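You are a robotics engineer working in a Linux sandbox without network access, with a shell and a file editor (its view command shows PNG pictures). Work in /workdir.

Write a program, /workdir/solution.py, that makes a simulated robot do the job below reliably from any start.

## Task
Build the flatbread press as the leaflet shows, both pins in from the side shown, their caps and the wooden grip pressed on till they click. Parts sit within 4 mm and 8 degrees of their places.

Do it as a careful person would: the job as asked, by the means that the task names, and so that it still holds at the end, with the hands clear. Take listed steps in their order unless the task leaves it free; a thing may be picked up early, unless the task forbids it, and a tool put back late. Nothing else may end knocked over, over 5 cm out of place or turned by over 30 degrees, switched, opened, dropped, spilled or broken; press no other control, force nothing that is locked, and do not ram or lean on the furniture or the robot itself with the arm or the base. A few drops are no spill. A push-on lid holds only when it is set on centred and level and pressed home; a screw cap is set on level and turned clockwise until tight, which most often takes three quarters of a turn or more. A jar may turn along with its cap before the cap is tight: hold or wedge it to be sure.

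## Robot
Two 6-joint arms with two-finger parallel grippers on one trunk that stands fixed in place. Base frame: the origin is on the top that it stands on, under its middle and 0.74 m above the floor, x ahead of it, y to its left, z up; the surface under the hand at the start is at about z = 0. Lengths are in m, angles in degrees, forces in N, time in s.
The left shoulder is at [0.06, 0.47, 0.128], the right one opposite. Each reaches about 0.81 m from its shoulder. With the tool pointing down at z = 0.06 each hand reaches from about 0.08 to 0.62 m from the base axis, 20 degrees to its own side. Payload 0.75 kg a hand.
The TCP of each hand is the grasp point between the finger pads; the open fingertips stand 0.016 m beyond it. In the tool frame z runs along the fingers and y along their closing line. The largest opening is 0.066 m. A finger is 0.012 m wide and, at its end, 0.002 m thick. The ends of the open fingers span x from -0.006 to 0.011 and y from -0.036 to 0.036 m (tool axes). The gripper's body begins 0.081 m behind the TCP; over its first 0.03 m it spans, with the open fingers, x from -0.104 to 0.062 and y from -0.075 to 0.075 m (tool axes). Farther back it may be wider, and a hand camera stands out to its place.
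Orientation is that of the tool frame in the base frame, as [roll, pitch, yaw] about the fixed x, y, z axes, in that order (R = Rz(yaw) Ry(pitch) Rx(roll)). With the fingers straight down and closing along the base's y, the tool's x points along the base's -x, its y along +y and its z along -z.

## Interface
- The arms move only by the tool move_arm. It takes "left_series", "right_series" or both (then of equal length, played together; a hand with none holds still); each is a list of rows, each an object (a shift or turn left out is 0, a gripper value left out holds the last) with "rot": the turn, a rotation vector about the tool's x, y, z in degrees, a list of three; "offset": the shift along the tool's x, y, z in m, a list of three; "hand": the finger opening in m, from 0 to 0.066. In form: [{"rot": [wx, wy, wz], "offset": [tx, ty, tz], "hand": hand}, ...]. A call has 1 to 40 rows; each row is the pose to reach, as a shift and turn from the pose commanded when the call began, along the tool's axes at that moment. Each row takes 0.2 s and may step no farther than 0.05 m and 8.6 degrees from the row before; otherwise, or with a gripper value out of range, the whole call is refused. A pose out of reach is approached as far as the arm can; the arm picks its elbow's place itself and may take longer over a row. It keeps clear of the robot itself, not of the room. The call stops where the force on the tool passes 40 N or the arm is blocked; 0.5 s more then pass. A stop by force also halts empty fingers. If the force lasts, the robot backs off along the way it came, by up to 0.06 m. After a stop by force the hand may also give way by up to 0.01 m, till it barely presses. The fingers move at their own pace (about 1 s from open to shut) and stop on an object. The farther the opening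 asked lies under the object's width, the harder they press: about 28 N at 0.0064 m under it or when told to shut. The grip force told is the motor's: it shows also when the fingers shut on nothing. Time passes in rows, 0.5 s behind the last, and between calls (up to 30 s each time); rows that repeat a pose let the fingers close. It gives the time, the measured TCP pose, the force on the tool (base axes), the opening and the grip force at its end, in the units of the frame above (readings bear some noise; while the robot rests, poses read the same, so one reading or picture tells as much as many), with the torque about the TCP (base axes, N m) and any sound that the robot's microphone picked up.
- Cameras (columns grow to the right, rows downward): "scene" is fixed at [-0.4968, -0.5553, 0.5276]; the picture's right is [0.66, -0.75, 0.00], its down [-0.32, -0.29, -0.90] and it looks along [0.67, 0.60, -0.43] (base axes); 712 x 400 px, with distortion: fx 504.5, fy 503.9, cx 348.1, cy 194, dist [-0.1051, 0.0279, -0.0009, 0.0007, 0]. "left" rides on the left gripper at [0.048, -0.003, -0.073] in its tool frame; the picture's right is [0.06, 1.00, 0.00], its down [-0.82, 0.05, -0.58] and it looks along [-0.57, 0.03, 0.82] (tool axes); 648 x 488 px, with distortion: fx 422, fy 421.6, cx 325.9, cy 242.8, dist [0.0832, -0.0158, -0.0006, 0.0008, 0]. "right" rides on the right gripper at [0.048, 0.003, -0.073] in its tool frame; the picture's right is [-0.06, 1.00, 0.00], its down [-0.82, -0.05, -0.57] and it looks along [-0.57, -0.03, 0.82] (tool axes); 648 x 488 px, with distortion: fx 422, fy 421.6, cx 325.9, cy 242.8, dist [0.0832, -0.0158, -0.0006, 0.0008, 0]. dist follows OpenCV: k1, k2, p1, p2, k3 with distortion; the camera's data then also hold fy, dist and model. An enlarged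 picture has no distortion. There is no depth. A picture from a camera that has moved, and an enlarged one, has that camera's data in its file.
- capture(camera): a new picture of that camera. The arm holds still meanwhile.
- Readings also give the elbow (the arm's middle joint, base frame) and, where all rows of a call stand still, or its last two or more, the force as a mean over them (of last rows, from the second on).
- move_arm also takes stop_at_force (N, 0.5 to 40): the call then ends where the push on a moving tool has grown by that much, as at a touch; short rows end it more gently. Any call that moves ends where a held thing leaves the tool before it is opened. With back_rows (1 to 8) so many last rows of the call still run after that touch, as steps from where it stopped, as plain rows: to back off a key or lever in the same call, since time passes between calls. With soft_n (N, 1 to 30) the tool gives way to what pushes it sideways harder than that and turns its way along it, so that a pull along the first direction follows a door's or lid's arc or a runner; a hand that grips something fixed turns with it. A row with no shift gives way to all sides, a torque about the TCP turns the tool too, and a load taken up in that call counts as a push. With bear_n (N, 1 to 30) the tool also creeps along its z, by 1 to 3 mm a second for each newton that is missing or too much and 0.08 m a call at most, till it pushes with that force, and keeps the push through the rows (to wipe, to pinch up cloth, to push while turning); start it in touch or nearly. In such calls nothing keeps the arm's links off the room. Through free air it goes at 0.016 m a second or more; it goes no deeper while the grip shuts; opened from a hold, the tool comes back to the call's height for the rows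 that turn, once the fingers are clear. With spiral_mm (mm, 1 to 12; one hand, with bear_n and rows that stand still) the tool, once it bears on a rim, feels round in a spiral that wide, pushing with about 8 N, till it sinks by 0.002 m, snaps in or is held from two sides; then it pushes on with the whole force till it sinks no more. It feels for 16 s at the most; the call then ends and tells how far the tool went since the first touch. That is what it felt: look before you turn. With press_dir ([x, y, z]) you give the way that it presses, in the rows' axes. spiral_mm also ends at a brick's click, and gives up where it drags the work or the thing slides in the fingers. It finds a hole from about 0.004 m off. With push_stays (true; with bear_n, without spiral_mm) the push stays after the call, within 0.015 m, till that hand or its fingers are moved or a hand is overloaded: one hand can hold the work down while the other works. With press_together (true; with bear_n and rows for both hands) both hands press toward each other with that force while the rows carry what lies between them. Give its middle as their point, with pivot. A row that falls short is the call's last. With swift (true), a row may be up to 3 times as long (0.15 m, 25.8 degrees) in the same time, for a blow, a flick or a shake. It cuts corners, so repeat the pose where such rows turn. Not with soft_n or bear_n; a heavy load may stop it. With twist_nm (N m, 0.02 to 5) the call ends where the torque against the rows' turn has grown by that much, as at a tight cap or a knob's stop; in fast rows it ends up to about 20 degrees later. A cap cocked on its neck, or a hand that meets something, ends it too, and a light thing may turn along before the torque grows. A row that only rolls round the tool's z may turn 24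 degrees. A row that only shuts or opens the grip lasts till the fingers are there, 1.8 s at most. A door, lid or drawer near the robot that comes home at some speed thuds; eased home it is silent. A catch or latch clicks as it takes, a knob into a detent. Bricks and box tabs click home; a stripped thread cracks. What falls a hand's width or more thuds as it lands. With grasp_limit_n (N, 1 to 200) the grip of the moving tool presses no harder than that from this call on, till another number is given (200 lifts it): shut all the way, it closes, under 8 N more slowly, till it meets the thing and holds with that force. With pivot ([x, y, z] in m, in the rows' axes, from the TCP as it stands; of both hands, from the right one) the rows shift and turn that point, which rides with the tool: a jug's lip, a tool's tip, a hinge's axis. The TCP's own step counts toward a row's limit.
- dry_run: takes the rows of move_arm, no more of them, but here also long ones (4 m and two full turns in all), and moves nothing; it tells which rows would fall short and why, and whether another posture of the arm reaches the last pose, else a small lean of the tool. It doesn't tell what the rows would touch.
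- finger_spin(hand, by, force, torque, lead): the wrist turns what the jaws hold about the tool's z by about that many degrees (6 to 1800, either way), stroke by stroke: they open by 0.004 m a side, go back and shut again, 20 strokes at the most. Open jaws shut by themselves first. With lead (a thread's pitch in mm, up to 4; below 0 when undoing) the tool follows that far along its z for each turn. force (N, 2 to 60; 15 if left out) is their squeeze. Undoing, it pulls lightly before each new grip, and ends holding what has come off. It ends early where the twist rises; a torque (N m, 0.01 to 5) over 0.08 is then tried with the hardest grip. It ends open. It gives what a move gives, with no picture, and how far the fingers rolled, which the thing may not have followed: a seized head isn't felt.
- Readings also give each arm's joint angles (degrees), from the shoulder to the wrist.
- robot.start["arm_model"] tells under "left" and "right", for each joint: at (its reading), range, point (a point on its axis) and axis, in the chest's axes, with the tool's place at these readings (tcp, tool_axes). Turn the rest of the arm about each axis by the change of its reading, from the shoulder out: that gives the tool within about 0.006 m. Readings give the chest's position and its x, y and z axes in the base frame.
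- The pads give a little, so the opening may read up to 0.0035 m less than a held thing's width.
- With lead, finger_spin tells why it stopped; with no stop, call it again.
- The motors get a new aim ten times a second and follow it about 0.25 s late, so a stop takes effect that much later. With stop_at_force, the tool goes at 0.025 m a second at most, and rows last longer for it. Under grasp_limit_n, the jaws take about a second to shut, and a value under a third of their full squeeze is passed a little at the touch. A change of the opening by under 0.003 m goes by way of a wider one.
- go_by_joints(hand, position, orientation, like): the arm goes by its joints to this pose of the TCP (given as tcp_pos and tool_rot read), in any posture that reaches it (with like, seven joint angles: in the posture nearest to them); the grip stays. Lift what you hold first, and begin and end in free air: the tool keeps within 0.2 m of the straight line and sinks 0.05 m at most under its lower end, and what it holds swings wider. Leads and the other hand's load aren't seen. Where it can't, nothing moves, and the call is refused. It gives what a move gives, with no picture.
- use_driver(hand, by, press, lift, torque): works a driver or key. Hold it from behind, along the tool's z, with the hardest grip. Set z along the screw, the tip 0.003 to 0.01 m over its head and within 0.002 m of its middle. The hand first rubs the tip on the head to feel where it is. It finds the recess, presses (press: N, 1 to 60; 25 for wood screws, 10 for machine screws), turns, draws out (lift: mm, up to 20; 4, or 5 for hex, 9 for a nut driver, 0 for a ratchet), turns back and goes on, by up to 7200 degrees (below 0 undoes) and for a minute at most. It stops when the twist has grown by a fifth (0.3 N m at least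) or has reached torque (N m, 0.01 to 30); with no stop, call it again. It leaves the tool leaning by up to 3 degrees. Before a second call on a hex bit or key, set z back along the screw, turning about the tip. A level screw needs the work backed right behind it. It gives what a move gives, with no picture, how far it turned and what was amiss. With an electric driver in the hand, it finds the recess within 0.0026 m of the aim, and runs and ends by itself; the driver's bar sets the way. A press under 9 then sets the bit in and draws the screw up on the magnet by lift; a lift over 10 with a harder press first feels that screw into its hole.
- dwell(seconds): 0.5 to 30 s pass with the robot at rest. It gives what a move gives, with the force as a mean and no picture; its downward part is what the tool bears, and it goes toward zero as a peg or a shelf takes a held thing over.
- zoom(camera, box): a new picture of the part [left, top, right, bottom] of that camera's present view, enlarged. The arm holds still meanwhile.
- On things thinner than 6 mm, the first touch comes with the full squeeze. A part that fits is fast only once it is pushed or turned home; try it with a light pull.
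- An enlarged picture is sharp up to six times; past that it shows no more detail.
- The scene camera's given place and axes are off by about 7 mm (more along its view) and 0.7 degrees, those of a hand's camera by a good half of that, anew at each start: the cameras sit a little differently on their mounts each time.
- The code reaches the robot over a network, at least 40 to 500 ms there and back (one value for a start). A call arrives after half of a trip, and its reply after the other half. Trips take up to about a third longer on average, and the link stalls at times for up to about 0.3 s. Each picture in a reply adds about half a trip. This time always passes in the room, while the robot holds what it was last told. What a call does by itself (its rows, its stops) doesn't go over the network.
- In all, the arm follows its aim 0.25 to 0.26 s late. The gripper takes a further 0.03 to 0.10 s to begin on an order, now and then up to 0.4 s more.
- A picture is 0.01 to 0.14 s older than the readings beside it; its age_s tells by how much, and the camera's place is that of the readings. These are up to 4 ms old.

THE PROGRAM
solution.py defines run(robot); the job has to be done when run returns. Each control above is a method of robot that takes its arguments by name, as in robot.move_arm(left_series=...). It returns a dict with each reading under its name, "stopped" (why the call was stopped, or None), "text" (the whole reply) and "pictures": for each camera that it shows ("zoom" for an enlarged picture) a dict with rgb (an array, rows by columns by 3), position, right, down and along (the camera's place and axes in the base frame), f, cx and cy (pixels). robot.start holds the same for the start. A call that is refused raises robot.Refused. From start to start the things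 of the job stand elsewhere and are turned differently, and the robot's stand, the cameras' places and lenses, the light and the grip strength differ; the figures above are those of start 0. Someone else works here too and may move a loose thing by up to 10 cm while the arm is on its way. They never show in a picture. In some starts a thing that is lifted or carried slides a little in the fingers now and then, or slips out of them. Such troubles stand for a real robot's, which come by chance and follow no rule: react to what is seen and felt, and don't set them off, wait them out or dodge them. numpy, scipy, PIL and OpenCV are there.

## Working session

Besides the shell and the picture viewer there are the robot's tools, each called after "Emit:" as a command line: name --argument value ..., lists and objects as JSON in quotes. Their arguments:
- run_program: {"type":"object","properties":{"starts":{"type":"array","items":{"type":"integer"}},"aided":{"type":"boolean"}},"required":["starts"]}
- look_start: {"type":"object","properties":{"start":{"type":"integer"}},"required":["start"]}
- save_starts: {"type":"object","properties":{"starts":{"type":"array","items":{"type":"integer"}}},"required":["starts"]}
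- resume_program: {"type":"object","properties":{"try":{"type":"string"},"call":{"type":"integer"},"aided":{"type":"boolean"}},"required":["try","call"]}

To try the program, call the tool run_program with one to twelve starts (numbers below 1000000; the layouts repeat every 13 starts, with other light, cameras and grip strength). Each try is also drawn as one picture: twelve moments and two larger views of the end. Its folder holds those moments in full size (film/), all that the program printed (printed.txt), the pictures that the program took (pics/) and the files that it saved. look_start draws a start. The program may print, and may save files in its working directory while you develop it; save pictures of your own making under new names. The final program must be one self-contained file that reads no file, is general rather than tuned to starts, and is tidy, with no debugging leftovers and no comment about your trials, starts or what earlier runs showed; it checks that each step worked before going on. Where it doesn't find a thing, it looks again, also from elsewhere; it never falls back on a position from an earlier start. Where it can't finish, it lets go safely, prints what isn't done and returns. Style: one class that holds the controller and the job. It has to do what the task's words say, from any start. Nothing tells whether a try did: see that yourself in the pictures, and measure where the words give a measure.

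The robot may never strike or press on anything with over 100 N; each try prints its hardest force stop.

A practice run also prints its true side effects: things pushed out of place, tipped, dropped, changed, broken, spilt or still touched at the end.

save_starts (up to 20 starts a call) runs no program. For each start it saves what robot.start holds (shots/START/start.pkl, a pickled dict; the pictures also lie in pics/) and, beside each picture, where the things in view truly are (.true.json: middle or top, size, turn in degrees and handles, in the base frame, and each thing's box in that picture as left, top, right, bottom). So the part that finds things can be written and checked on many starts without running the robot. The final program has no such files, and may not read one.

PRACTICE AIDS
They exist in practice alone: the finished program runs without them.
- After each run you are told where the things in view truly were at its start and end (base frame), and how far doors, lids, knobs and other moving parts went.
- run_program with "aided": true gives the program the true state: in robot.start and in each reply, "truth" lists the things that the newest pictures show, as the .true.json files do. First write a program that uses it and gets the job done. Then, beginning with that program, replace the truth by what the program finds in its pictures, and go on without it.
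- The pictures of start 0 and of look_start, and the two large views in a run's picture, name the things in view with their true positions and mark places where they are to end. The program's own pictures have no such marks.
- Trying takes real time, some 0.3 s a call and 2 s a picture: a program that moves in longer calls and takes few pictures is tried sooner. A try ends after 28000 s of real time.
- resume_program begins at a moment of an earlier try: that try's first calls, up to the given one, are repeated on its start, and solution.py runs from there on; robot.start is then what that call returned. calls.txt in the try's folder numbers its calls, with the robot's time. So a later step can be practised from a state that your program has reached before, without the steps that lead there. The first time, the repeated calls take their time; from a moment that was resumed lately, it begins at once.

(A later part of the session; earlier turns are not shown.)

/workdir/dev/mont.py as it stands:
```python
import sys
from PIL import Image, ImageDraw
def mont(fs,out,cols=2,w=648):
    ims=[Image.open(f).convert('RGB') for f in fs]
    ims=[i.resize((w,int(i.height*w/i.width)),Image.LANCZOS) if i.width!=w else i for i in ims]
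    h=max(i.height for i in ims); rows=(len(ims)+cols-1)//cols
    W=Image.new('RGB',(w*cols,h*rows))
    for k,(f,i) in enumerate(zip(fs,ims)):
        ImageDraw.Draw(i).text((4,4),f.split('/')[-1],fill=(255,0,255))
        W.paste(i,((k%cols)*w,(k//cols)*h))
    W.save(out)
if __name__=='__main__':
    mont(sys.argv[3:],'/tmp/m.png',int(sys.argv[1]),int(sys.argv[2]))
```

```bash
cd /workdir/runs; cut -c1-200 032_start37/printed.txt | sed -n 1,45p; sed -n 95,125p 032_start37/calls.txt; sed -n 1,60p 032_start27/printed.txt | cut -c1-160
```

```text
#36 gauge 12 [1.8 0.6 0.5 0.7 1.3 1.2 0.8 0.3 0.7 0.9 0.7 0.3]
#36 gauge 12 [1.8 0.6 0.5 0.7 1.3 1.2 0.8 0.3 0.7 0.9 0.7 0.3]
#36 survey t=83 cpu=22
#54 leaflet [-120.0 130.0 0.0 | 0.0 0.0 180.0] base [192.7 35.7 0.0 | 0.0 0.0 90.3] plate [36.8 -301.0 -2.9 | 0.0 0.4 49.8] lever [162.5 224.9 7.0 | 0.5 0.2 -172.3] low pin [125.7 351.4 15.5 | -0.0 -0
checkpoint survey call 54
#54 sites 8 22 cpu=70
#54 drag [192.7 35.7 0.0 | 0.0 0.0 90.3] [(-1, 0, 28), (-1, 10, 0)]
#75 take left base True 39.8 [100.1 0.3 59.1 | -180.0 -0.7 0.2]
#84 TRUTH base off 17 {'centre': [0.196, 0.068, 0.033], 'size': [0.16, 0.217, 0.066], 'yaw': 6.0, 'tilt': 0, 'foot_top_z': [0.0, 0.066]}
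#84 inspect base moved 20 mm 3 deg
#85  -> True [198.4 66.0 -1.6 | 0.1 0.4 97.0]
checkpoint site call 85
#85 == mount plate t=198 cpu=73
#98 take right plate True 15.5 [11.8 0.3 28.6 | -179.3 0.6 -179.7]
#110    look [-6.3  0.  62.2] [ -0.9 -17.3   0.4] 0.00(0) 0.99(164) | 0.86(95) 0.82(173)
Trouble: the right hand can't reach where it has to go.
#110 LET GO [None, 'plate']
   #117 stopped: stopped in row 3 (right hand): the force on the tool passed its limit at 40 N (the readings are from after the stop); the commanded pose is now the measured one
   #118 stopped: stopped in row 3 (right hand): the force on the tool passed its limit at 47 N (the readings are from after the stop); the commanded pose is now the measured one
   #119 stopped: stopped in row 3 (right hand): the force on the tool passed its limit at 57 N (the readings are from after the stop); the commanded pose is now the measured one
#122 review
#126 sites 8 22 cpu=93
checkpoint site call 126
#126 == mount plate t=282 cpu=93
#128 SEARCH plate [ 0.033 -0.294  0.047]
#130 TRUTH plate off 1000 {'centre': [0.035, -0.289, 0.049], 'size': [0.152, 0.182, 0.026], 'yaw': -33.0, 'tilt': 36, 'foot_top_z': [-0.031, 0.129]}
Trouble: the plate is not found.
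#172 LET GO [None, None]
#174 SEARCH plate None
Trouble: the plate is not found.
#210 LET GO [None, None]
#212 SEARCH plate None
#236 TRUTH plate off 1000 {'centre': [0.033, -0.277, 0.013], 'size': [0.152, 0.182, 0.026], 'yaw': -46.0, 'tilt': 0, 'foot_top_z': [0.0, 0.026]}
#244  found plate [28.6 -291.3 -2.4 | -0.1 0.2 44.0]
#244 review
#247 sites 8 22 cpu=143
checkpoint site call 247
#247 == mount plate t=560 cpu=143
#263 take right plate True 15.6 [12.1 0.4 29.1 | -178.8 1.2 179.6]
#272    look [ 1.5 -0.3 38.9] [-0.5 -0.8 -0.1] 1.00(14) 0.88(205) | 0.88(85) 0.72(184)
#278    look [ 0.5  0.3 26.8] [-1.1 -0.8 -0.1] 0.97(31) 0.87(202) | 0.88(107) 0.75(201)
#281    look [ 1.2 -0.1 25.7] [-1.1 -1.2 -0.1] 0.99(42) 0.88(205) | 0.85(107) 0.77(203)
#284    look [ 0.8 -1.  25.9] [-1.2 -1.2 -0.2] 0.99(42) 0.86(205) | 0.84(108) 0.76(202)
#284 BACK OUT plate
#290    look [ 0.8 -1.2 36.5] [ 0.1 -0.3  0.1] 1.00(18) 0.93(203) | 0.85(82) 0.72(186)
95 220.4 s move_arm
96 221.8 s move_arm
97 223.2 s move_arm
98 224.6 s move_arm
99 226.3 s move_arm
100 230.0 s move_arm
101 230.3 s zoom
102 232.3 s move_arm
103 237.7 s move_arm
104 239.1 s move_arm
105 240.4 s move_arm
106 241.8 s move_arm
107 243.2 s move_arm
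108 244.6 s move_arm
109 244.8 s zoom
110 245.2 s zoom
111 249.7 s move_arm
112 250.9 s move_arm
113 253.2 s move_arm
114 256.1 s move_arm
115 259.7 s move_arm
116 261.4 s move_arm
117 262.7 s move_arm
118 263.9 s move_arm
119 265.2 s move_arm
120 266.4 s move_arm
121 268.0 s move_arm
122 270.8 s move_arm
123 274.5 s move_arm
124 276.3 s move_arm
125 276.6 s zoom
#43 gauge 12 [1.  0.6 1.1 1.3 1.  0.4 1.  0.5 0.3 0.7 0.2 0.5]
#43 gauge 12 [1.  0.6 1.1 1.3 1.  0.4 1.  0.5 0.3 0.7 0.2 0.5]
#43 survey t=95 cpu=24
#61 leaflet [-80.0 110.0 0.0 | 0.0 0.0 -178.0] base [236.4 35.0 0.0 | 0.0 0.0 64.9] plate [130.8 -248.7 0.1 | -0.1 0.1 63.9] lever [243.4 218.5 8.0 | 0.1 0.1 -1
checkpoint survey call 61
#61 sites 12 22 cpu=82
checkpoint site call 61
#61 == mount plate t=125 cpu=83
#74 take right plate True 15.8 [12.4 0.0 29.3 | -179.7 1.4 179.5]
#86    look [-0.3 -1.1 40.9] [ 0.   0.6 -0. ] 1.00(15) 0.99(207) | 0.92(91) 0.80(184)
#92    look [-0.8 -0.4 25.9] [ 0.1  0.1 -0.1] 1.00(34) 0.97(206) | 0.92(107) 0.83(203)
#95    look [-2.3 -0.3 17.7] [ 0.2  0.2 -0.1] 1.00(48) 0.98(206) | 0.92(112) 0.89(189)
#99    look [-1.  -0.1  9.3] [ 0.4 -0.7  0.1] 1.00(52) 0.98(206) | 0.92(115) 0.91(176)
#102    look [1.3 0.2 9.4] [ 0.3 -1.3  0.1] 1.00(45) 1.00(206) | 0.89(113) 0.90(171)
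#105    look [1.2 0.2 8.5] [ 0.3 -1.2  0. ] 1.00(46) 1.00(206) | 0.90(113) 0.91(168)
#105 BACK OUT plate
#114    look [ 0.8 -0.5 37.6] [-0.1 -0.1  0.2] 1.00(13) 0.99(207) | 0.91(88) 0.86(186)
#120    look [-0.4 -0.3 27.4] [ 0.   0.1 -0.2] 1.00(32) 1.00(207) | 0.90(107) 0.86(204)
#123    look [-1.6 -0.2 18.3] [ 0.1 -0.  -0.2] 1.00(45) 0.96(207) | 0.94(112) 0.89(190)
#127    look [-1.6  0.   5. ] [-0.  -0.8  0. ] 1.00(57) 0.99(207) | 0.91(119) 0.92(169)
#130    look [-1.2 -0.4  0.5] [ 0.6  0.1 -0.1] 0.99(70) 1.00(207) | 0.89(126) 0.92(154)
#132    look [-1.2 -0.4  0.6] [ 0.7  0.1 -0.1] 0.97(70) 0.99(206) | 0.89(126) 0.92(154)
#136    look [-0.4 -0.3  2.1] [0.4 0.2 0. ] 0.99(68) 1.00(207) | 0.92(119) 0.92(168)
#141 judge plate 0.94(348) [-0.1 -0.3  0.2] 
#143 state base [235.5 34.4 -1.7 | -0.2 0.5 64.4] plate [-0.1 -0.3 0.2 | 0.3 -0.1 0.3]
#143 == mount low pin t=254 cpu=89
#161 take left low pin True 18.5 [-0.0 -0.0 8.5 | -179.1 -9.8 180.0]
#171    look [-67.5   0.2   0.3] [-0.5 -0.1  0.2] 0.90(118) 0.91(170) | 0.98(453) 0.83(157)
#177    look [-59.4   0.    0.2] [-0.4  0.8  0.6] 0.92(135) 0.95(123) | 0.99(381) 1.00(91)
#180    look [-53.8   0.8   0.3] [-0.7  0.8  0.5] 0.88(133) 1.00(133) | 0.99(380) 1.00(77)
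#183    look [-51.9   0.7   0.8] [-0.7  0.9  0.5] 0.93(135) 1.00(117) | 0.99(380) 1.00(76)
#187    look [-46.6   0.5  -0. ] [-0.9  0.9  0.5] 0.92(134) 0.98(110) | 0.99(380) 1.00(77)
#191    look [-39.2   0.5   0. ] [-1.   0.6  0.6] 0.94(130) 0.96(95) | 0.99(379) 0.99(91)
#195    look [-32.    0.4  -0.8] [-1.1  0.5  0.5] 0.96(126) 0.95(81) | 0.99(380) 0.97(131)
#199    look [-24.5   0.6  -0.7] [-1.   0.2  0.7] 0.98(114) 0.94(81) | 0.98(379) 0.97(114)
#203    look [-16.    0.7  -0.5] [-1.   0.2  0.6] 0.97(99) 0.93(70) | 0.99(380) 0.97(95)
#207    look [-7.5 -2.6 -2.1] [-0.9  2.  -2.3] 0.96(94) 0.84(83) | 0.99(381) 0.95(100)
#210    look [-3.3 -5.4 -3.7] [-1.2  3.3 -5.1] 0.89(91) 0.84(85) | 0.99(379) 0.90(104)
#214 judge low pin 0.92(338) [-3.5 -0.5  0.3] 
#216 state base [236.3 34.6 -1.4 | 0.4 -0.3 64.9] plate [0.0 -0.4 0.5 | -0.2 -0.2 -0.5] low pin [-3.5 -0.5 0.3 | 0.0 -1.1 -0.4]
#216 == mount low cap t=345 cpu=95
#222 TRUTH cap off 13 {'centre': [0.327, -0.256, 0.01], 'size': [0.021, 0.021, 0.018], 'yaw': 167.0, 'tilt': 90, 'foot_top_z': [-0.004, 0.023]}
#233 take right low cap True 18.7 [3.2 -0.0 11.2 | 180.0 -25.0 -179.0]
#237 TRUTH cap off 12 {'centre': [0.327, -0.257, 0.056], 'size': [0.021, 0.021, 0.018], 'yaw': 168.0, 'tilt': 90, 'foot_top_z': [0.042, 0.07]}
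#245    look [-23.8  -1.3  -0.7] [29.9 -1.7  0.7] 0.90(130) 0.83(35) 0.98(126) | 0.85(383) 0.85(136) 0.94(121)
#251    look [-23.7   1.    0. ] [31.   0.8 -0.3] 0.93(141) 0.93(44) 0.98(126) | 0.82(384) 0.88(133) 0.94(119)
#257    look [-13.   -0.3   0.1] [31.6  0.4  0.4] 0.93(108) 1.00(21) 0.99(125) | 0.90(270) 0.91(55) 0.97(96)
#260    look [-6.1 -1.   0.3] [31.5  1.5  0.6] 0.96(113) 0.91(22) 1.00(126) | 0.90(235) 0.96(40) 0.98(63)
#269    look [-3.7 -0.7 -0.2] [30.9  0.6 -0.9] 0.93(114) 0.91(22) 0.98(126) | 0.84(248) 0.96(126) 0.00(0)
#274 press [-5.8 -1.1 -0.2]
   #275 heard: snap
#281 judge low cap 0.97(179) [ 1.3 -0.5 -0.1] 
#285 state base [234.3 35.9 -0.6 | -0.0 0.3 63.7] low pin [-0.9 0.1 -0.9 | -0.0 0.0 0.5] low cap [2.2 -0.5 -1.0 | 28.5 0.4 1.0]
#285 == mount lever t=455 cpu=104
#295 take left lever True 15.5 [-100.4 -0.3 11.7 | -179.8 -0.2 0.2]
#305    look [ 7.6  1.1 38.8] [ 0.5 -0.6  0.6] 0.99(74) 1.00(89) | 0.92(250) 0.83(127)
#308    look [ 0.6  0.5 32.9] [ 0.7 -0.5 -0. ] 0.99(70) 1.00(89) | 0.91(222) 0.89(110)
#314    look [ 1.2 -0.8 22.6] [ 0.2  0.7 -0.1] 1.00(64) 1.00(89) | 0.94(212) 0.87(136)
#320    look [-0.1 -0.2 23.6] [-0.1 -0.  -0. ] 1.00(55) 1.00(89) | 0.94(214) 0.76(137)
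#323    look [-0.5 -0.9 19.3] [0.  0.8 0.1] 0.99(60) 1.00(89) | 0.95(205) 0.93(108)
```

```bash
cd /workdir/runs; for d in 033_start28 034_start28 035_start28; do echo "== $d"; cut -c1-420 $d/printed.txt | head -30; done
```

```text
== 033_start28
left [187.0 370.0 20.0 | 180.0 10.0 90.0] [ 27. -25. 159.  13.  42. -72.] left hand would fall short: row 1 (row 1: the arm would meet the robot's body; short by 0.026 m and 7.0 degrees; no clear posture reaches the last pose from here; it does with the tool turned by [0.0, 29.0, -6.0] degrees about the base axes)
left [120.0 333.0 20.0 | 180.0 10.0 90.0] [ 60. -32. 163.   8.  40. -36.] left hand would fall short: row 1 (row 1: the arm would meet the robot's body; short by 0.008 m and 2.0 degrees; no clear posture reaches the last pose from here; it does with the tool turned by [11.0, 10.0, -2.0] degrees about the base axes)
left [60.0 333.0 20.0 | 180.0 10.0 90.0] [ 90. -37. 165.  -0.  42.  -0.] left hand would fall short: row 1 (row 1: the arm would meet the robot's body; short by 0.021 m and 5.0 degrees; no clear posture reaches the last pose from here; it does with the tool turned by [11.0, 10.0, -2.0] degrees about the base axes)
left [187.0 346.0 20.0 | 180.0 10.0 90.0] [ 35. -22. 157.  13.  40. -64.] every row is in reach
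left [120.0 311.4 20.0 | 180.0 10.0 90.0] [ 64. -26. 160.   7.  38. -31.] every row is in reach
left [60.0 311.4 20.0 | 180.0 10.0 90.0] [ 90. -30. 162.  -0.  38.  -0.] left hand would fall short: row 1 (row 1: the arm would meet the robot's body; short by 0.012 m and 3.0 degrees; no clear posture reaches the last pose from here; it does with the tool turned by [11.0, 10.0, -2.0] degrees about the base axes)
left [187.0 320.0 20.0 | 180.0 10.0 90.0] [ 42. -18. 154.  12.  38. -57.] every row is in reach
left [120.0 288.0 20.0 | 180.0 10.0 90.0] [ 68. -21. 156.   6.  36. -27.] every row is in reach
left [60.0 288.0 20.0 | 180.0 10.0 90.0] [ 90. -24. 158.  -0.  36.  -0.] every row is in reach
left [187.0 300.0 20.0 | 180.0 10.0 90.0] [ 47. -15. 152.  11.  37. -52.] every row is in reach
left [120.0 270.0 20.0 | 180.0 10.0 90.0] [ 70. -17. 153.   6.  35. -25.] every row is in reach
left [60.0 270.0 20.0 | 180.0 10.0 90.0] [ 90. -20. 155.  -0.  35.  -0.] every row is in reach
left [240.0 -60.0 70.0 | 180.0 0.0 90.0] [ 71.  47.  46.  -0.  86. -19.] left hand would fall short: row 1 (row 1: the arm would meet the other arm; short by 0.215 m and 47.0 degrees; no clear posture reaches the last pose from here; it does with the tool turned by [0.0, -15.0, 0.0] degrees about the base axes)
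left [240.0 -90.0 70.0 | 180.0 0.0 90.0] [ 72.  62.  17.  -0. 101. -18.] left hand would fall short: row 1 (row 1: the arm would meet the other arm; short by 0.238 m and 49.0 degrees; no clear posture reaches the last pose from here; it does with the tool turned by [-11.0, -11.0, 0.0] degrees about the base axes)
left [240.0 -110.0 70.0 | 180.0 0.0 90.0] [ 73.  58.  26.  -0.  96. -17.] left hand would fall short: row 1 (row 1: the arm would meet the other arm; short by 0.248 m and 50.0 degrees; no clear posture reaches the last pose from here; it does with the tool turned by [-21.0, -21.0, 0.0] degrees about the base axes)
left [240.0 -130.0 70.0 | 180.0 0.0 90.0] [ 73.  59.  25.  -0.  96. -17.] left hand would fall short: row 1 (row 1: the arm would meet the other arm; short by 0.26 m and 50.0 degrees; no clear posture reaches the last pose from here; it does with the tool turned by [-21.0, -21.0, 0.0] degrees about the base axes)
== 034_start28
None | ['t: 257.5', 'left_tcp_pos: [0.1665, 0.3981, 0.1033]', 'left_tool_rot: [179.5, 20.4, 89.6]', 'left_contact_force: [4.3, -2.3, 2.2]', 'left_joint angles: [1.3, -48.0, 0.0, 153.9, 21.1, 74.3, -95.0]', "left hand out of reach, approached as far as the arm can: row 5 (row 5: the arm would meet the robot's body; short by 0.007 m and 0.0 degrees)", "left joints allow a turn about the tool's z of: [0.0, -70.0]"] ['st
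[160.0 400.0 100.0 | 180.0 20.0 90.0] [166.5 398.1 103.3 | 179.5 20.4 89.6]
None | ['t: 259.0', 'left_tcp_pos: [0.166, 0.3983, 0.1032]', 'left_tool_rot: [179.6, 20.4, 89.6]', 'left_contact_force: [3.6, -3.4, 2.3]', 'left_mean force: [4.5, -3.1, 2.06]', 'left_joint angles: [1.2, -48.1, 0.0, 154.0, 21.1, 74.3, -95.0]', "left joints allow a turn about the tool's z of: [0.0, -70.0]"] ['stopped', 'text', 't', 'chest position', 'chest axes', 'pictures']
[166.0 398.3 103.2 | 179.5 20.3 89.6]
None | ['t: 260.4', 'left_tcp_pos: [0.1617, 0.4042, 0.1178]', 'left_tool_rot: [-179.6, 20.7, 89.9]', 'left_contact_force: [-1.0, -3.4, -4.8]', 'left_mean force: [-1.26, -2.44, -4.73]', 'left_joint angles: [-2.6, -49.7, 0.0, 151.8, 20.9, 80.0, -96.8]', "left joints allow a turn about the tool's z of: [80.0, -270.0]"] ['stopped', 'text', 't', 'chest position', 'chest axes', 'pictures']
== 035_start28
go [49, -31, 141, -11, 79, -38]
    None [49.4, -31.6, 0.0, 141.3, -11.2, 78.8, -37.5] [3.7, -5.6, 1.4] []
  dry [34, -31, 153, 6, 55, -61] left hand would fall short: row 1 (row 1: the arm would meet the robot's body; short by 0.004 m and 1.0 degrees; no clear posture reaches the last pose from here; it does with the tool turned by [1.0, 15.0, -2.0] degrees about the
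  dry [36, -23, 157, 8, 42, -62] left hand would fall short: row 1 (row 1: the arm would meet the robot's body; short by 0.036 m and 7.0 degrees; no clear posture reaches the last pose from here; it does with the tool turned by [11.0, 10.0, -1.0] degrees about th
  dry [41, -28, 151, 1, 56, -52] every row is in reach
  dry [41, -21, 155, 1, 44, -52] left hand would fall short: row 1 (row 1: the arm would meet the robot's body; short by 0.026 m and 4.0 degrees; no clear posture reaches the last pose from here; it does with the tool turned by [1.0, 15.0, -1.0] degrees about the
  dry [46, -25, 148, -4, 58, -44] every row is in reach
  dry [46, -18, 153, -4, 47, -44] left hand would fall short: row 1 (row 1: the arm would meet the robot's body; short by 0.022 m and 2.0 degrees; no clear posture reaches the last pose from here; it does with the tool turned by [1.0, 15.0, 1.0] degrees about the 
  dry [42, -23, 157, 2, 43, -54] left hand would fall short: row 1 (row 1: the arm would meet the robot's body; short by 0.049 m and 8.0 degrees; no clear posture reaches the last pose from here; it does with the tool turned by [11.0, 10.0, 0.0] degrees about the
  dry [63, -28, 159, -4, 49, -28] left hand would fall short: row 1 (row 1: the arm would meet the robot's body; short by 0.088 m and 9.0 degrees; no clear posture reaches the last pose from here; it does with the tool turned by [11.0, 10.0, 1.0] degrees about the
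go [46, -25, 148, -4, 58, -44]
    None [46.4, -24.6, 0.0, 148.1, -4.1, 57.8, -44.0] [-1.1, -2.4, 4.1] []
go [41, -28, 151, 1, 56, -52]
    None [41.5, -28.5, 0.0, 151.4, 0.8, 55.3, -51.6] [4.3, -4.7, 1.5] []
go [34, -31, 153, 6, 55, -61]
    None [38.1, -29.7, 0.0, 152.1, 3.3, 55.1, -55.9] [3.5, -4.9, 0.8] ["ch, approached as far as the arm can: row 1 (row 1: the arm would meet the robot's body; short by 0.004 m and 2.0 degrees)"]
go [49, -31, 141, -11, 79, -38]
    None [48.2, -31.8, 0.0, 141.6, -11.1, 78.8, -38.8] [1.5, 2.2, -5.5] []
direct
go [33, -45, 149, 0, 72, -43]
    None [33.2, -45.4, 0.0, 148.7, 0.2, 72.0, -42.9] [2.2, -3.0, 3.8] []
go [34, -31, 153, 6, 55, -61]
    None [33.8, -37.1, 0.0, 151.3, 3.7, 62.3, -52.9] [0.3, -0.5, 2.8] ["ch, approached as far as the arm can: row 2 (row 2: the arm would meet the robot's body; short by 0.004 m and 1.0 degrees)"]
```

```bash
cd /workdir/runs; for d in 032_start*; do echo "== $d"; grep -E -B2 "^#[0-9]+ judge (plate|lever) [0-9.()]+ \[[^]]*\] *(swing.*)?$" $d/printed.txt | cut -c1-110 | grep -v "^--" | head -9; done
```

```text
== 032_start26
#141    look [ 0.7 -0.2  3.4] [ 1.2 -0.2 -0.6] 1.00(55) 0.95(217) | 0.88(107) 0.94(193)
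#143    look [ 0.6 -0.2  3.3] [ 1.1 -0.2 -0.5] 0.99(54) 0.98(217) | 0.87(107) 0.93(192)
#148 judge plate 0.98(410) [ 0.5 -0.6  0.5] 
== 032_start27
#132    look [-1.2 -0.4  0.6] [ 0.7  0.1 -0.1] 0.97(70) 0.99(206) | 0.89(126) 0.92(154)
#136    look [-0.4 -0.3  2.1] [0.4 0.2 0. ] 0.99(68) 1.00(207) | 0.92(119) 0.92(168)
#141 judge plate 0.94(348) [-0.1 -0.3  0.2] 
#331    look [0.2 0.1 3. ] [0.4 1.3 0.6] 0.89(94) 0.98(89) | 0.92(196) 0.97(77)
#333    look [0.3 0.1 2.8] [0.5 1.3 0.7] 0.94(89) 0.96(89) | 0.92(197) 0.97(77)
#338 judge lever 0.94(164) [ 0.2 -0.1 -0.1] swing 1.7
== 032_start28
#191    look [-0.  -0.4  2.9] [0.1 0.  1.2] 0.96(62) 0.97(203) | 0.86(116) 0.96(199)
#193    look [ 0.  -0.4  2.9] [0.1 0.1 1.3] 0.98(65) 0.99(203) | 0.84(118) 0.95(198)
#198 judge plate 0.93(406) [-0.1 -0.1  0.5] 
#390    look [-0.  -0.1  2.8] [-1.5 -0.9 -0.1] 1.00(92) 0.93(92) | 0.94(251) 0.92(85)
#392    look [ 0.1 -0.2  2.4] [-1.7 -0.9 -0.3] 1.00(93) 0.81(92) | 0.94(249) 0.94(84)
#397 judge lever 0.87(183) [ 0.1 -0.3 -0.2] swing -1.2
#570 LET GO [None, None]
#572 review
#576 judge lever 0.99(85) [ 0.2 -0.1 -0.2] swing 0.6
== 032_start29
== 032_start30
#172    look [ 0.8 -0.2  1.5] [ 0.6 -0.4 -0. ] 1.00(57) 0.98(214) | 0.90(109) 0.87(191)
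#176    look [-0.   0.2  2.8] [0.7 0.5 0.2] 0.97(59) 0.99(206) | 0.90(109) 0.86(196)
#181 judge plate 0.94(391) [ 0.3 -0.2  0.4] 
== 032_start31
#166    look [-1.   0.1  1.4] [0.5 0.  0.4] 0.96(63) 0.98(204) | 0.85(119) 0.82(167)
#169    look [0.3 0.3 2.9] [0.4 0.  0.4] 0.95(58) 1.00(204) | 0.85(115) 0.82(166)
#174 judge plate 0.97(386) [1.4 0.4 0.4] 
#366 review
#368 inspect base moved 9 mm 2 deg
#370 judge plate 0.99(154) [ 1.8  0.8 -0. ] 
#465    look [0.  0.1 2.9] [ 0.8 -0.7 -0. ] 0.99(58) 1.00(203) | 0.80(119) 0.81(168)
#467    look [-0.1  0.2  2.7] [ 0.7 -0.6  0.1] 0.98(60) 1.00(203) | 0.83(119) 0.80(168)
#472 judge plate 0.95(379) [0.  0.4 0.4] 
== 032_start32
#250    look [1.1 0.3 0.5] [-0.7  1.2  0.1] 0.99(38) 0.99(169) | 0.99(102) 0.83(168)
#253    look [-0.4 -0.4  6.3] [-0.7  0.9 -0.1] 0.99(40) 0.98(167) | 0.95(99) 0.88(175)
#258 judge plate 0.90(392) [ 0.4 -0.1  0.4] 
#497    look [-0.2  0.1  2. ] [-1.1  0.3 -0.6] 0.99(80) 0.94(91) | 0.99(176) 0.97(57)
#499    look [-0.1  0.3  1.9] [ 0.   0.4 -0.7] 0.99(79) 0.95(91) | 0.99(177) 0.96(57)
#504 judge lever 0.85(160) [0.  0.5 0.3] swing -2.2
#509 LET GO [None, None]
#511 review
#515 judge lever 0.83(80) [-0.  0.  0.] swing -1.4
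== 032_start33
#198    look [ 0.2 -0.5  3.3] [-1.8 -1.9 -0.6] 0.99(64) 0.88(172) | 0.75(121) 0.83(167)
#200    look [-0.6  0.   2.2] [-0.3 -0.2  0.2] 0.98(64) 0.98(174) | 0.90(122) 0.79(167)
#205 judge plate 0.96(360) [0.6 0.5 0.4] 
== 032_start34
#128    look [0.4 0.2 3.3] [-0.2  1.4  1.4] 0.99(58) 0.98(205) | 0.79(113) 0.86(198)
#130    look [0.5 0.2 3.1] [-0.3  1.3  1.4] 1.00(58) 0.98(205) | 0.78(111) 0.86(200)
#135 judge plate 0.91(383) [-0.9  0.   0.3] 
#317    look [0.3 0.7 2.5] [0.1 0.3 0.1] 0.99(92) 0.98(48) | 0.98(173) 0.93(57)
#319    look [0.4 0.8 2.5] [0.3 0.3 0.2] 0.99(91) 0.98(48) | 0.98(173) 0.93(57)
#324 judge lever 0.88(144) [ 0.2  0.5 -0.2] swing -0.9
#433 LET GO [None, None]
#435 review
#439 judge lever 0.81(85) [ 0.2 -0.5 -0. ] swing 0.6
== 032_start35
#257    look [ 0.4 -0.5  2.2] [-0.6  0.4  0.6] 1.00(54) 0.97(207) | 0.91(112) 0.92(187)
#259    look [ 0.4 -0.6  2.2] [-0.5  0.3  0.6] 1.00(56) 0.98(207) | 0.86(111) 0.92(188)
#264 judge plate 0.91(424) [ 0.2 -0.5  0.5] 
#447    look [-0.8 -0.7  1.8] [-2.5  0.3  0.5] 0.97(48) 0.85(56) | 0.93(223) 0.91(92)
#450    look [-0.7 -0.8  3. ] [-3.1  0.8  0.2] 0.97(57) 0.79(56) | 0.91(236) 0.90(91)
#455 judge lever 0.85(148) [-0.3  0.9 -0.2] swing 0.8
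== 032_start36
#154    look [-0.  -0.1  2.4] [0.2 0.2 0.7] 1.00(60) 0.97(200) | 0.92(119) 0.86(160)
#156    look [-0.  -0.2  2.4] [0.2 0.2 0.6] 1.00(61) 0.98(200) | 0.90(122) 0.88(161)
#161 judge plate 0.91(375) [-0.1 -0.6  0.6] 
#182  found low pin [239.6 312.8 15.5 | -0.0 -0.2 -87.2]
#182 review
#187 judge plate 0.98(176) [ 0.1 -0.9 -0.1] 
#430    look [-0.6  0.2  3.2] [-1.4  0.6 -0.3] 0.95(57) 1.00(68) | 0.93(202) 0.87(78)
#432    look [-0.5  0.2  3.1] [-0.4  0.2  0.1] 0.92(61) 1.00(69) | 0.93(192) 0.92(79)
#437 judge lever 0.87(184) [-0.8  0.7 -0.1] swing -0.6
== 032_start37
#312    look [-1.2  0.3  1.8] [-0.3 -0.2  0.4] 0.97(58) 0.95(208) | 0.84(125) 0.78(164)
#316    look [-0.5  0.   2.3] [-0.4 -0.4  0.4] 0.97(65) 0.90(208) | 0.82(120) 0.81(162)
#321 judge plate 0.90(370) [ 0.2 -0.4  0.4] 
#452 LET GO [None, None]
#454 review
#459 judge plate 0.79(155) [ 1.5 -0.9 -0. ] 
#584 LET GO [None, None]
#586 review
#590 judge plate 0.86(201) [ 0.6 -0.7 -0.1] 
```

```bash
cd /workdir/runs; for d in 032_start*; do echo "== $d"; grep -E "judge|press \[" $d/printed.txt | cut -c1-230 | grep -v -E "^#[0-9]+ judge (plate|lever) [0-9.()]+ \[[^]]*\] *(swing.*)?$" | head -14; done
```

```text
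== 032_start26
#220 judge low pin 0.89(295) [-4.2 -0.3 -0.2] 
#328 press [-9.2  0.  -0.1]
#335 judge low cap 0.98(187) [-8.2  0.4 -1.2] 
#343 judge low pin 0.90(162) [-1.6 -1.4  0.5] plate 0.81(179) [ 1.2  0.8 -0.2] 
#440 judge low pin 0.89(165) [-1.6 -1.4  0.4] plate 0.85(206) [ 1.1  0.7 -0.2] 
#537 judge low pin 0.86(171) [-2.2 -1.7 -0.8] plate 0.84(251) [1.7 0.6 0.1] 
#543 judge low pin 0.72(202) [-1.9 -1.7 -0.2] 
#630 judge low pin 0.71(188) [-1.  -1.7  0.3] 
#690 judge low pin 0.73(202) [-1.8  1.9  0.2] 
== 032_start27
#214 judge low pin 0.92(338) [-3.5 -0.5  0.3] 
#274 press [-5.8 -1.1 -0.2]
#281 judge low cap 0.97(179) [ 1.3 -0.5 -0.1] 
#411 judge high pin 0.90(300) [-2.6 -0.  -0.1] swing -0.1
#476 press [-5.4 -0.4  1.1]
#484 judge high cap 0.99(182) [ 2.3  0.2 -0.6] swing 0.8
#542 press [-3.2  0.2  0.5]
#568 judge grip 0.89(417) [-0.6  0.1  0.2] swing -0.6
#574 judge high cap 0.90(161) [ 1.2  0.1 -0.3] high pin 0.82(110) [-0.4  0.5 -0.9] lever 0.99(59) [-1.2  1.  -0.1] swing -2.5
#576 judge grip 0.78(238) [ 0.3 -0.1  0.3] low cap 0.89(164) [ 1.8 -0.  -0.2] low pin 0.77(101) [-0.3  0.1 -0.8] lever 0.98(62) [-0.1 -0.5  0.1] plate 1.00(78) [ 1.  -0.4 -0.1] swing -0.5
== 032_start28
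#265 judge low pin 0.86(267) [-2.7 -0.1 -0.8] 
#328 press [-6.5  0.1  0.2]
#335 judge low cap 0.97(187) [ 0.5 -0.1 -0.2] 
#578 judge low cap 0.93(158) [ 1.7 -0.1 -0.2] low pin 0.79(103) [-0.5  0.1 -1. ] lever 0.85(201) [ 0.8 -0.5  0. ] plate 0.98(97) [0.8 0.2 0.1] swing -0.1
#711 judge low cap 0.94(159) [ 1.8 -0.1 -0.2] low pin 0.77(102) [-0.5  0.  -0.9] lever 0.85(201) [ 0.7 -0.4  0. ] plate 0.98(97) [ 0.8 -0.   0.1] swing -0.0
#910 judge low cap 0.91(156) [ 1.7 -0.1 -0.2] low pin 0.78(103) [-0.6  0.  -1. ] lever 0.89(201) [ 0.8 -0.8  0. ] plate 0.97(144) [0.8 0.2 0.1] swing -0.1
#1109 judge low cap 0.95(160) [ 1.7 -0.1 -0.2] low pin 0.78(102) [-0.4  0.1 -0.9] lever 0.84(203) [ 0.8 -0.5 -0. ] plate 0.96(93) [ 0.8 -0.4  0. ] swing 0.1
#1558 judge low cap 0.93(159) [ 1.7 -0.1 -0.2] low pin 0.75(102) [-0.3  0.1 -0.9] lever 0.86(186) [ 0.6 -0.   0. ] plate 0.97(98) [ 0.8 -0.6  0. ] swing 0.0
#1779 judge low cap 0.93(159) [ 1.8 -0.1 -0.2] low pin 0.77(102) [-0.3  0.1 -1. ] lever 0.85(194) [ 0.7  0.3 -0. ] plate 0.99(106) [0.7 0.4 0.1] swing 0.1
#1908 judge low cap 0.93(158) [ 1.7 -0.1 -0.2] low pin 0.76(102) [-0.4  0.1 -0.9] lever 0.90(185) [0.7 0.1 0. ] plate 0.96(97) [ 0.8 -0.2  0. ] swing 0.0
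== 032_start29
== 032_start30
#255 judge low pin 0.91(295) [-1.4 -0.5 -0.9] 
#317 press [-7.2  1.1 -0.3]
#325 judge low cap 0.97(185) [-0.3  0.   0.2] 
#387 judge low cap 0.87(170) [ 2.1  0.1 -0.2] low pin 0.71(107) [-0.7 -0.2 -1.1] plate 0.88(179) [ 1.1 -2.6  0.3] 
#397 judge low cap 0.87(170) [ 1.3  0.  -0. ] low pin 0.59(140) [-0.4  0.2 -0.4] 
#432 judge low cap 0.85(170) [ 1.7  0.1 -0.1] low pin 0.57(141) [-0.5  0.1 -0.6] 
#467 judge low cap 0.86(170) [ 1.5  0.1 -0.1] low pin 0.57(138) [-0.5  0.2 -0.5] 
#502 judge low cap 0.85(170) [ 1.6  0.  -0.1] low pin 0.57(138) [-0.6  0.1 -0.6] 
#537 judge low cap 0.86(170) [ 1.7  0.  -0.2] low pin 0.57(138) [-0.5  0.1 -0.6] 
#568 judge low cap 0.86(173) [1.4 0.1 0.1] low pin 0.57(140) [-0.4  0.2 -0.5] 
#603 judge low cap 0.86(170) [ 1.8  0.  -0. ] low pin 0.56(138) [-0.5  0.2 -0.7] 
#638 judge low cap 0.88(170) [ 1.5  0.1 -0.1] low pin 0.58(141) [-0.5  0.1 -0.5] 
== 032_start31
#549 judge low pin 0.88(306) [-2.4 -0.5 -0.6] 
#604 press [-3.9 -1.1  0.1]
#611 judge low cap 0.93(182) [ 0.7 -0.4 -0.4] 
#896 judge low cap 0.93(166) [ 0.9 -0.3 -0.8] low pin 0.76(102) [-0.5  0.5 -0.8] lever 0.76(173) [-0.2 -0.8 -0. ] plate 0.95(59) [1.2 1.1 0.2] swing -2.4
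#977 judge high pin 0.92(301) [-1.8  0.5 -0.6] swing -3.2
#1051 press [-5.  -0.3  1.1]
#1059 judge high cap 0.94(181) [ 1.7 -0.3 -0.4] swing -1.7
#1110 press [-3.9  0.3  0.1]
#1130 judge grip 0.94(416) [-0.7  0.   0.1] swing 0.6
#1136 judge high cap 0.93(161) [ 1.4  0.  -0.4] high pin 0.86(106) [-0.7  0.7 -0.8] lever 0.91(64) [-0.4  0.8 -0. ] swing 0.3
#1138 judge grip 0.84(236) [-1.2 -0.1 -0. ] low cap 0.88(166) [ 1.7 -0.2 -0.3] low pin 0.78(103) [-0.3  0.6 -0.7] lever 0.98(106) [-0.2 -0.2  0. ] plate 1.00(54) [ 0.9 -0.4  0.2] swing 0.7
== 032_start32
#356 judge low pin 0.92(276) [-4.1  0.2  0.1] 
#443 press [-11.    1.7  -0.1]
#451 judge low cap 0.94(180) [-0.2  0.4 -0.2] 
#517 judge low cap 0.91(170) [ 1.5  0.1 -0.6] low pin 0.71(101) [-0.3 -0.3 -1. ] lever 0.89(172) [ 0.2 -0.7  0. ] plate 1.00(71) [1.2 0.3 0. ] swing -0.1
#528 judge low cap 0.92(170) [ 1.4  0.2 -0.6] low pin 0.77(101) [-0.4 -0.4 -1. ] lever 0.88(172) [ 0.2 -1.3  0. ] plate 1.00(67) [1.5 1.  0.1] swing -0.0
#539 judge low cap 0.87(170) [ 1.4  0.2 -0.5] low pin 0.82(104) [-0.5 -0.4 -1. ] lever 0.88(171) [ 0.2 -1.1  0. ] plate 1.00(70) [1.5 0.3 0.1] swing -0.0
#550 judge low cap 0.91(170) [ 1.3  0.2 -0.5] low pin 0.80(105) [-0.6 -0.5 -0.9] lever 0.90(171) [ 0.2 -1.3  0.1] plate 1.00(65) [1.6 0.6 0.1] swing -0.1
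#558 judge low cap 0.91(170) [ 0.5  0.2 -0.2] low pin 0.73(103) [-0.6 -0.4 -0.7] lever 0.93(172) [ 0.6 -0.8  0.1] swing 0.6
== 032_start33
#277 judge low pin 0.85(312) [-1.9 -0.2 -0.4] 
#334 press [-5.4  1.2 -0.3]
#342 judge low cap 0.94(186) [ 1.3  0.  -0.3] 
#369 judge low cap 0.92(177) [ 1.   0.2 -0.1] low pin 0.83(101) [-0.5 -0.4 -0.7] plate 1.00(226) [0.4 0.9 0.2] 
#517 judge low cap 0.85(166) [ 1.5  0.1 -0.2] low pin 0.75(103) [-0.5 -0.1 -0.4] plate 1.00(222) [ 1.9  0.7 -0.1] 
== 032_start34
#206 judge low pin 0.92(314) [-2.8  0.4 -0.7] 
#258 press [-5.5 -1.3  0.8]
#266 judge low cap 0.95(178) [ 2.1 -0.3 -0.2] 
#441 judge low cap 0.93(142) [ 1.2 -0.2 -0.2] low pin 0.49(143) [-3.2 -0.2 -0.9] lever 0.80(196) [ 0.2 -0.3  0. ] plate 1.00(85) [ 0.9 -2.   0.2] swing -2.4
== 032_start35
#330 judge low pin 0.88(299) [-2.7  0.2 -0.1] 
#388 press [-8.1 -0.6 -1.4]
#396 judge low cap 0.97(181) [ 1.8 -0.2  0.2] 
#526 judge high pin 0.94(274) [-3.3 -0.8  1. ] swing 2.2
#675 judge high pin 0.86(187) [-11.8   0.3  -0.1] lever 0.99(74) [-0.2  1.  -0. ] swing 1.2
#677 judge low cap 0.87(166) [ 1.2 -0.1 -0.6] low pin 0.75(103) [-0.2  0.7 -0.4] lever 0.79(177) [ 0.4 -0.1  0. ] plate 0.99(89) [1.  5.4 0. ] swing 2.2
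#885 judge high pin 0.84(189) [-11.8   0.2   0. ] lever 0.98(63) [-0.3  1.  -0.1] swing 1.8
#887 judge low cap 0.90(167) [ 0.2 -0.3 -0.5] low pin 0.76(105) [-0.5  0.8 -0.6] lever 0.78(176) [0.6 0.1 0.1] swing 2.6
== 032_start36
#278 judge low pin 0.93(313) [-2.1  0.2 -0.8] 
#361 press [-7.2  0.5 -0.1]
#369 judge low cap 0.98(182) [ 1.  -0.1 -0.3] 
#392 judge low cap 0.94(147) [ 1.5  0.2 -0.3] low pin 0.87(105) [-0.4 -0.3 -1.1] plate 0.99(228) [ 0.4 -0.4  0.2] 
#506 judge high pin 0.92(281) [-2.6  0.6 -0. ] swing 0.6
#560 press [-6.4  0.5  0.4]
#568 judge high cap 0.97(187) [ 2.3  0.1 -0.2] swing -0.8
#620 press [-3.6 -0.   0.2]
#644 judge grip 0.93(418) [-0.7  0.1  0. ] swing 0.1
#650 judge high cap 0.95(170) [ 1.3  0.1 -0.5] high pin 0.80(105) [-0.6  0.8 -1. ] lever 0.83(74) [-0.7 -0.7 -0. ] swing 2.3
#652 judge grip 0.79(234) [-1.2  0.3  0.4] low cap 0.88(169) [ 1.5 -0.  -0.1] low pin 0.76(101) [-0.4  0.5 -0.8] lever 0.93(104) [-0.8 -0.3  0.1] plate 1.00(142) [ 0.4 -0.  -0. ] swing 0.6
== 032_start37
```

```bash
cd /workdir/runs; grep -n "" 032_start26/printed.txt | sed -n '/== mount low cap/,/SEARCH/p' | cut -c1-190 | head -40; echo; sed -n '/== mount high cap/,/SEARCH/p' 032_start35/printed.txt | cut -c1-150 | head -40
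```

```text
42:#222 == mount low cap t=404 cpu=113
43:#242 take left low cap True 18.5 [3.1 0.0 11.4 | -179.3 -24.3 179.1]
44:#254    look [-26.4  -1.3   0.8] [29.6 -2.2  0.2] 0.83(141) 0.81(44) 0.99(125) | 0.82(339) 0.86(88) 0.97(128)
45:#259    look [-22.    0.8  -1.5] [29.7 -0.6 -0.8] 0.87(143) 0.94(49) 0.98(125) | 0.84(343) 0.91(88) 0.95(118)
46:#265    look [-11.2  -0.2   2.4] [29.5  0.8 -1.5] 0.86(121) 1.00(25) 0.99(125) | 0.88(291) 0.00(0) 0.94(91)
47:#273    look [-13.4  -1.1  -0.6] [29.8  0.9 -0.2] 0.89(117) 0.96(24) 0.98(125) | 0.88(293) 0.00(0) 0.94(65)
48:#281    look [-10.7  -0.6  -0.8] [30.   1.3 -0.8] 0.86(117) 1.00(22) 0.99(126) | 0.86(270) 1.00(17) 0.95(57)
49:#284    look [-8.8  0.3 -0.7] [30.1  1.3 -1.1] 0.87(130) 0.97(32) 0.99(126) | 0.90(232) 0.00(0) 0.94(50)
50:#287    look [-7.6 -0.3 -0.6] [29.6  1.4 -1.8] 0.86(143) 0.98(43) 0.99(125) | 0.91(219) 0.00(0) 0.94(42)
51:#287 BACK OUT low cap
52:#293    look [-25.2  -0.6  -0.2] [29.9 -0.8  0. ] 0.85(151) 0.83(50) 0.99(126) | 0.88(319) 0.94(79) 0.95(92)
53:#299    look [-11.4   1.5   0.9] [29.8 -1.   0.6] 0.91(137) 1.00(35) 0.99(126) | 0.91(235) 0.00(0) 0.92(58)
54:#304    look [-12.1  -0.3  -0.3] [29.9 -0.6  0.5] 0.90(126) 1.00(34) 0.99(125) | 0.90(233) 0.00(0) 0.95(55)
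55:#307    look [-8.6 -0.5  0.4] [28.6 -1.   1. ] 0.85(140) 1.00(35) 0.97(125) | 0.92(222) 0.00(0) 0.97(50)
56:#310    look [-7.3 -1.3  0.8] [28.8 -1.5  0.7] 0.86(153) 1.00(39) 0.94(125) | 0.90(224) 0.00(0) 0.92(44)
57:#313    look [-6.3  0.5 -0.6] [29.  -1.6  0.5] 0.87(156) 1.00(43) 0.93(127) | 0.94(220) 0.00(0) 0.97(35)
58:#320    look [-9.1 -0.  -0.1] [29.2 -1.3  1.2] 0.88(144) 0.96(45) 0.98(125) | 0.92(59) 0.84(30) 0.00(0)
59:#328 press [-9.2  0.  -0.1]
60:   #329 heard: snap
61:#335 judge low cap 0.98(187) [-8.2  0.4 -1.2] 
62:Trouble: the low cap isn't in its seat.
63:#335 LET GO [None, None]
64:#338 review
65:#343 judge low pin 0.90(162) [-1.6 -1.4  0.5] plate 0.81(179) [ 1.2  0.8 -0.2] 
66:#344 == mount low cap t=583 cpu=142
67:#346 SEARCH low cap [ 0.234 -0.069  0.032]
77:#441 == mount low cap t=789 cpu=177
78:#443 SEARCH low cap [ 0.246 -0.053  0.01 ]

#528 == mount high cap t=964 cpu=158
#548 take left high cap True 19.0 [3.1 -0.0 10.4 | 179.0 -24.3 -179.9]
#557    look [-23.7  -0.8  -1.9] [ 1.3  0.4 -0.4] 0.91(175) 0.85(51) 0.95(127) | 0.96(377) 0.95(125) 0.93(121)
#560    look [-22.7  -0.5   0.1] [ 0.9  0.3 -0.2] 0.92(163) 0.86(36) 0.96(127) | 0.96(377) 0.94(126) 0.91(121)
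#566    look [-12.8   0.7   0.1] [ 1.5 -0.5 -0.4] 0.96(166) 1.00(19) 0.98(127) | 0.97(256) 0.96(52) 0.97(98)
#569    look [-12.4   0.3   0.4] [ 1.8 -0.7 -0.1] 0.97(164) 1.00(19) 0.97(127) | 0.97(258) 0.92(50) 0.97(96)
#572    look [-7.3  0.6  0.3] [ 1.7  0.7 -0.1] 0.97(176) 1.00(21) 0.97(127) | 0.96(239) 0.85(33) 0.97(77)
#575    look [-6.6  0.7 -0.5] [2.2 0.9 0.6] 0.96(150) 1.00(25) 0.95(128) | 0.96(239) 0.94(32) 0.98(68)
#578    look [-6.7  0.8  0.3] [2.4 0.6 0.3] 0.96(177) 1.00(25) 0.95(130) | 0.96(235) 1.00(31) 0.92(63)
#578 BACK OUT high cap
#584    look [-22.6  -0.6  -1.3] [ 0.2 -1.7 -0.2] 0.96(153) 0.93(29) 0.94(127) | 0.96(364) 0.96(110) 0.93(126)
#588    look [-23.4   0.7   0.3] [-0.1  0.6 -0.1] 0.96(158) 0.93(34) 0.95(127) | 0.92(365) 0.96(110) 0.94(121)
#594    look [-12.5   1.4   1.1] [-0.4  1.1  0.3] 0.98(169) 1.00(24) 0.95(127) | 0.95(236) 0.97(32) 0.95(84)
#597    look [-13.2  -0.1   0.2] [-0.2  1.6  0.4] 0.98(157) 1.00(23) 0.96(127) | 0.96(236) 0.98(35) 0.97(83)
#600    look [-8.2  0.6 -0.4] [-0.1  1.7  0.5] 0.94(160) 1.00(26) 0.96(130) | 0.96(230) 1.00(30) 0.96(61)
#603    look [-7.7 -0.2 -0.2] [-0.1  1.5  0.8] 0.96(179) 0.97(31) 0.95(130) | 0.95(231) 0.97(28) 0.96(50)
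#606    look [-7.7  0.1 -1.2] [-0.4  1.1  0.6] 0.92(191) 0.97(37) 0.97(130) | 0.96(237) 0.96(34) 0.91(44)
#606 BACK OUT high cap
#611    look [-24.8   0.6  -0.6] [-0.6 -0.4  0.2] 0.92(167) 0.83(42) 0.96(128) | 0.95(381) 0.96(112) 0.94(105)
#617    look [-12.9  -0.6   0.4] [-0.2 -0.2  0.5] 0.94(188) 0.99(33) 0.95(128) | 0.94(243) 0.98(41) 0.96(64)
#621    look [-12.6   0.3   0.2] [0.  0.1 0.6] 0.95(188) 0.99(33) 0.96(130) | 0.95(242) 1.00(41) 0.97(68)
#624    look [-7.6  0.3 -0.3] [ 0.1 -0.5  0.1] 0.93(171) 0.97(35) 0.97(128) | 0.95(240) 0.97(39) 0.98(45)
#627    look [-7.   0.3 -0.8] [-0.1 -0.1  0.3] 0.92(201) 0.96(37) 0.98(130) | 0.96(239) 0.98(38) 0.93(43)
#630    look [-7.  -0.3 -0.9] [-0.2  0.3  0.5] 0.91(200) 0.96(37) 0.98(130) | 0.95(239) 0.98(37) 0.96(43)
#630 BACK OUT high cap
#636    look [-23.6   0.5   1.5] [-0.3  0.2 -0.1] 0.97(173) 0.89(33) 0.95(128) | 0.91(381) 0.96(114) 0.94(104)
#642    look [-12.5   0.2  -0.6] [ 0.1 -0.4 -0.4] 0.94(185) 0.97(34) 0.97(129) | 0.95(242) 1.00(42) 0.96(58)
#645    look [-7.7 -0.  -0.6] [-0.1 -0.8  0.4] 0.90(164) 0.97(37) 0.98(127) | 0.95(241) 0.95(39) 0.98(43)
#648    look [-7.1  0.3 -0.5] [-0.1 -0.3 -0.2] 0.89(167) 0.95(37) 0.97(128) | 0.95(242) 0.96(39) 0.98(43)
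#651    look [-7.1 -0.4 -0.5] [-0.1 -0.1  0.5] 0.88(166) 0.96(37) 0.98(128) | 0.96(242) 0.98(39) 0.96(43)
#651 BACK OUT high cap
Trouble: the high cap doesn't go in.
#654 LET GO ['high cap', None]
#666 review
#669 SEARCH base [0.215 0.026 0.021]
```

```bash
cd /workdir/runs; ls 032_start27/ov | head -40; ls 032_start29/pics | head -50; python3 ../dev/mont.py 3 640 $(ls 032_start27/ov/*low_pin* | head -2) $(ls 032_start30/ov/*low_pin* | head -2) $(ls 032_start36/ov/*low_pin* | head -5)
```

```text
0063_plate.jpg
0066_plate.jpg
0077_watch.jpg
0086_watch.jpg
0092_watch.jpg
0095_watch.jpg
0099_watch.jpg
0102_watch.jpg
0105_watch.jpg
0114_watch.jpg
0120_watch.jpg
0123_watch.jpg
0127_watch.jpg
0130_watch.jpg
0132_watch.jpg
0136_watch.jpg
0141_watch.jpg
0145_low_pin.jpg
0149_low_pin.jpg
0165_watch.jpg
0171_watch.jpg
0177_watch.jpg
0180_watch.jpg
0183_watch.jpg
0187_watch.jpg
0191_watch.jpg
0195_watch.jpg
0199_watch.jpg
0203_watch.jpg
0207_watch.jpg
0210_watch.jpg
0214_watch.jpg
0218_low_cap.jpg
0222_low_cap.jpg
0237_watch.jpg
0245_watch.jpg
0251_watch.jpg
0257_watch.jpg
0260_watch.jpg
0269_watch.jpg
000_left.json
000_left.png
000_right.json
000_right.png
000_scene.json
000_scene.png
002_left.json
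002_left.png
005_left.json
005_left.png
009_left.json
009_left.png
011_left.json
011_left.png
014_left.json
014_left.png
016_left.json
016_left.png
019_left.json
019_left.png
022_left.json
022_left.png
025_left.json
025_left.png
029_right.json
029_right.png
032_right.json
032_right.png
036_right.json
036_right.png
038_right.json
038_right.png
041_right.json
041_right.png
043_right.json
043_right.png
046_right.json
046_right.png
050_left.json
050_left.png
053_left.json
053_left.png
055_left.json
055_left.png
057_left.json
057_left.png
061_right.json
061_right.png
064_right.json
064_right.png
```

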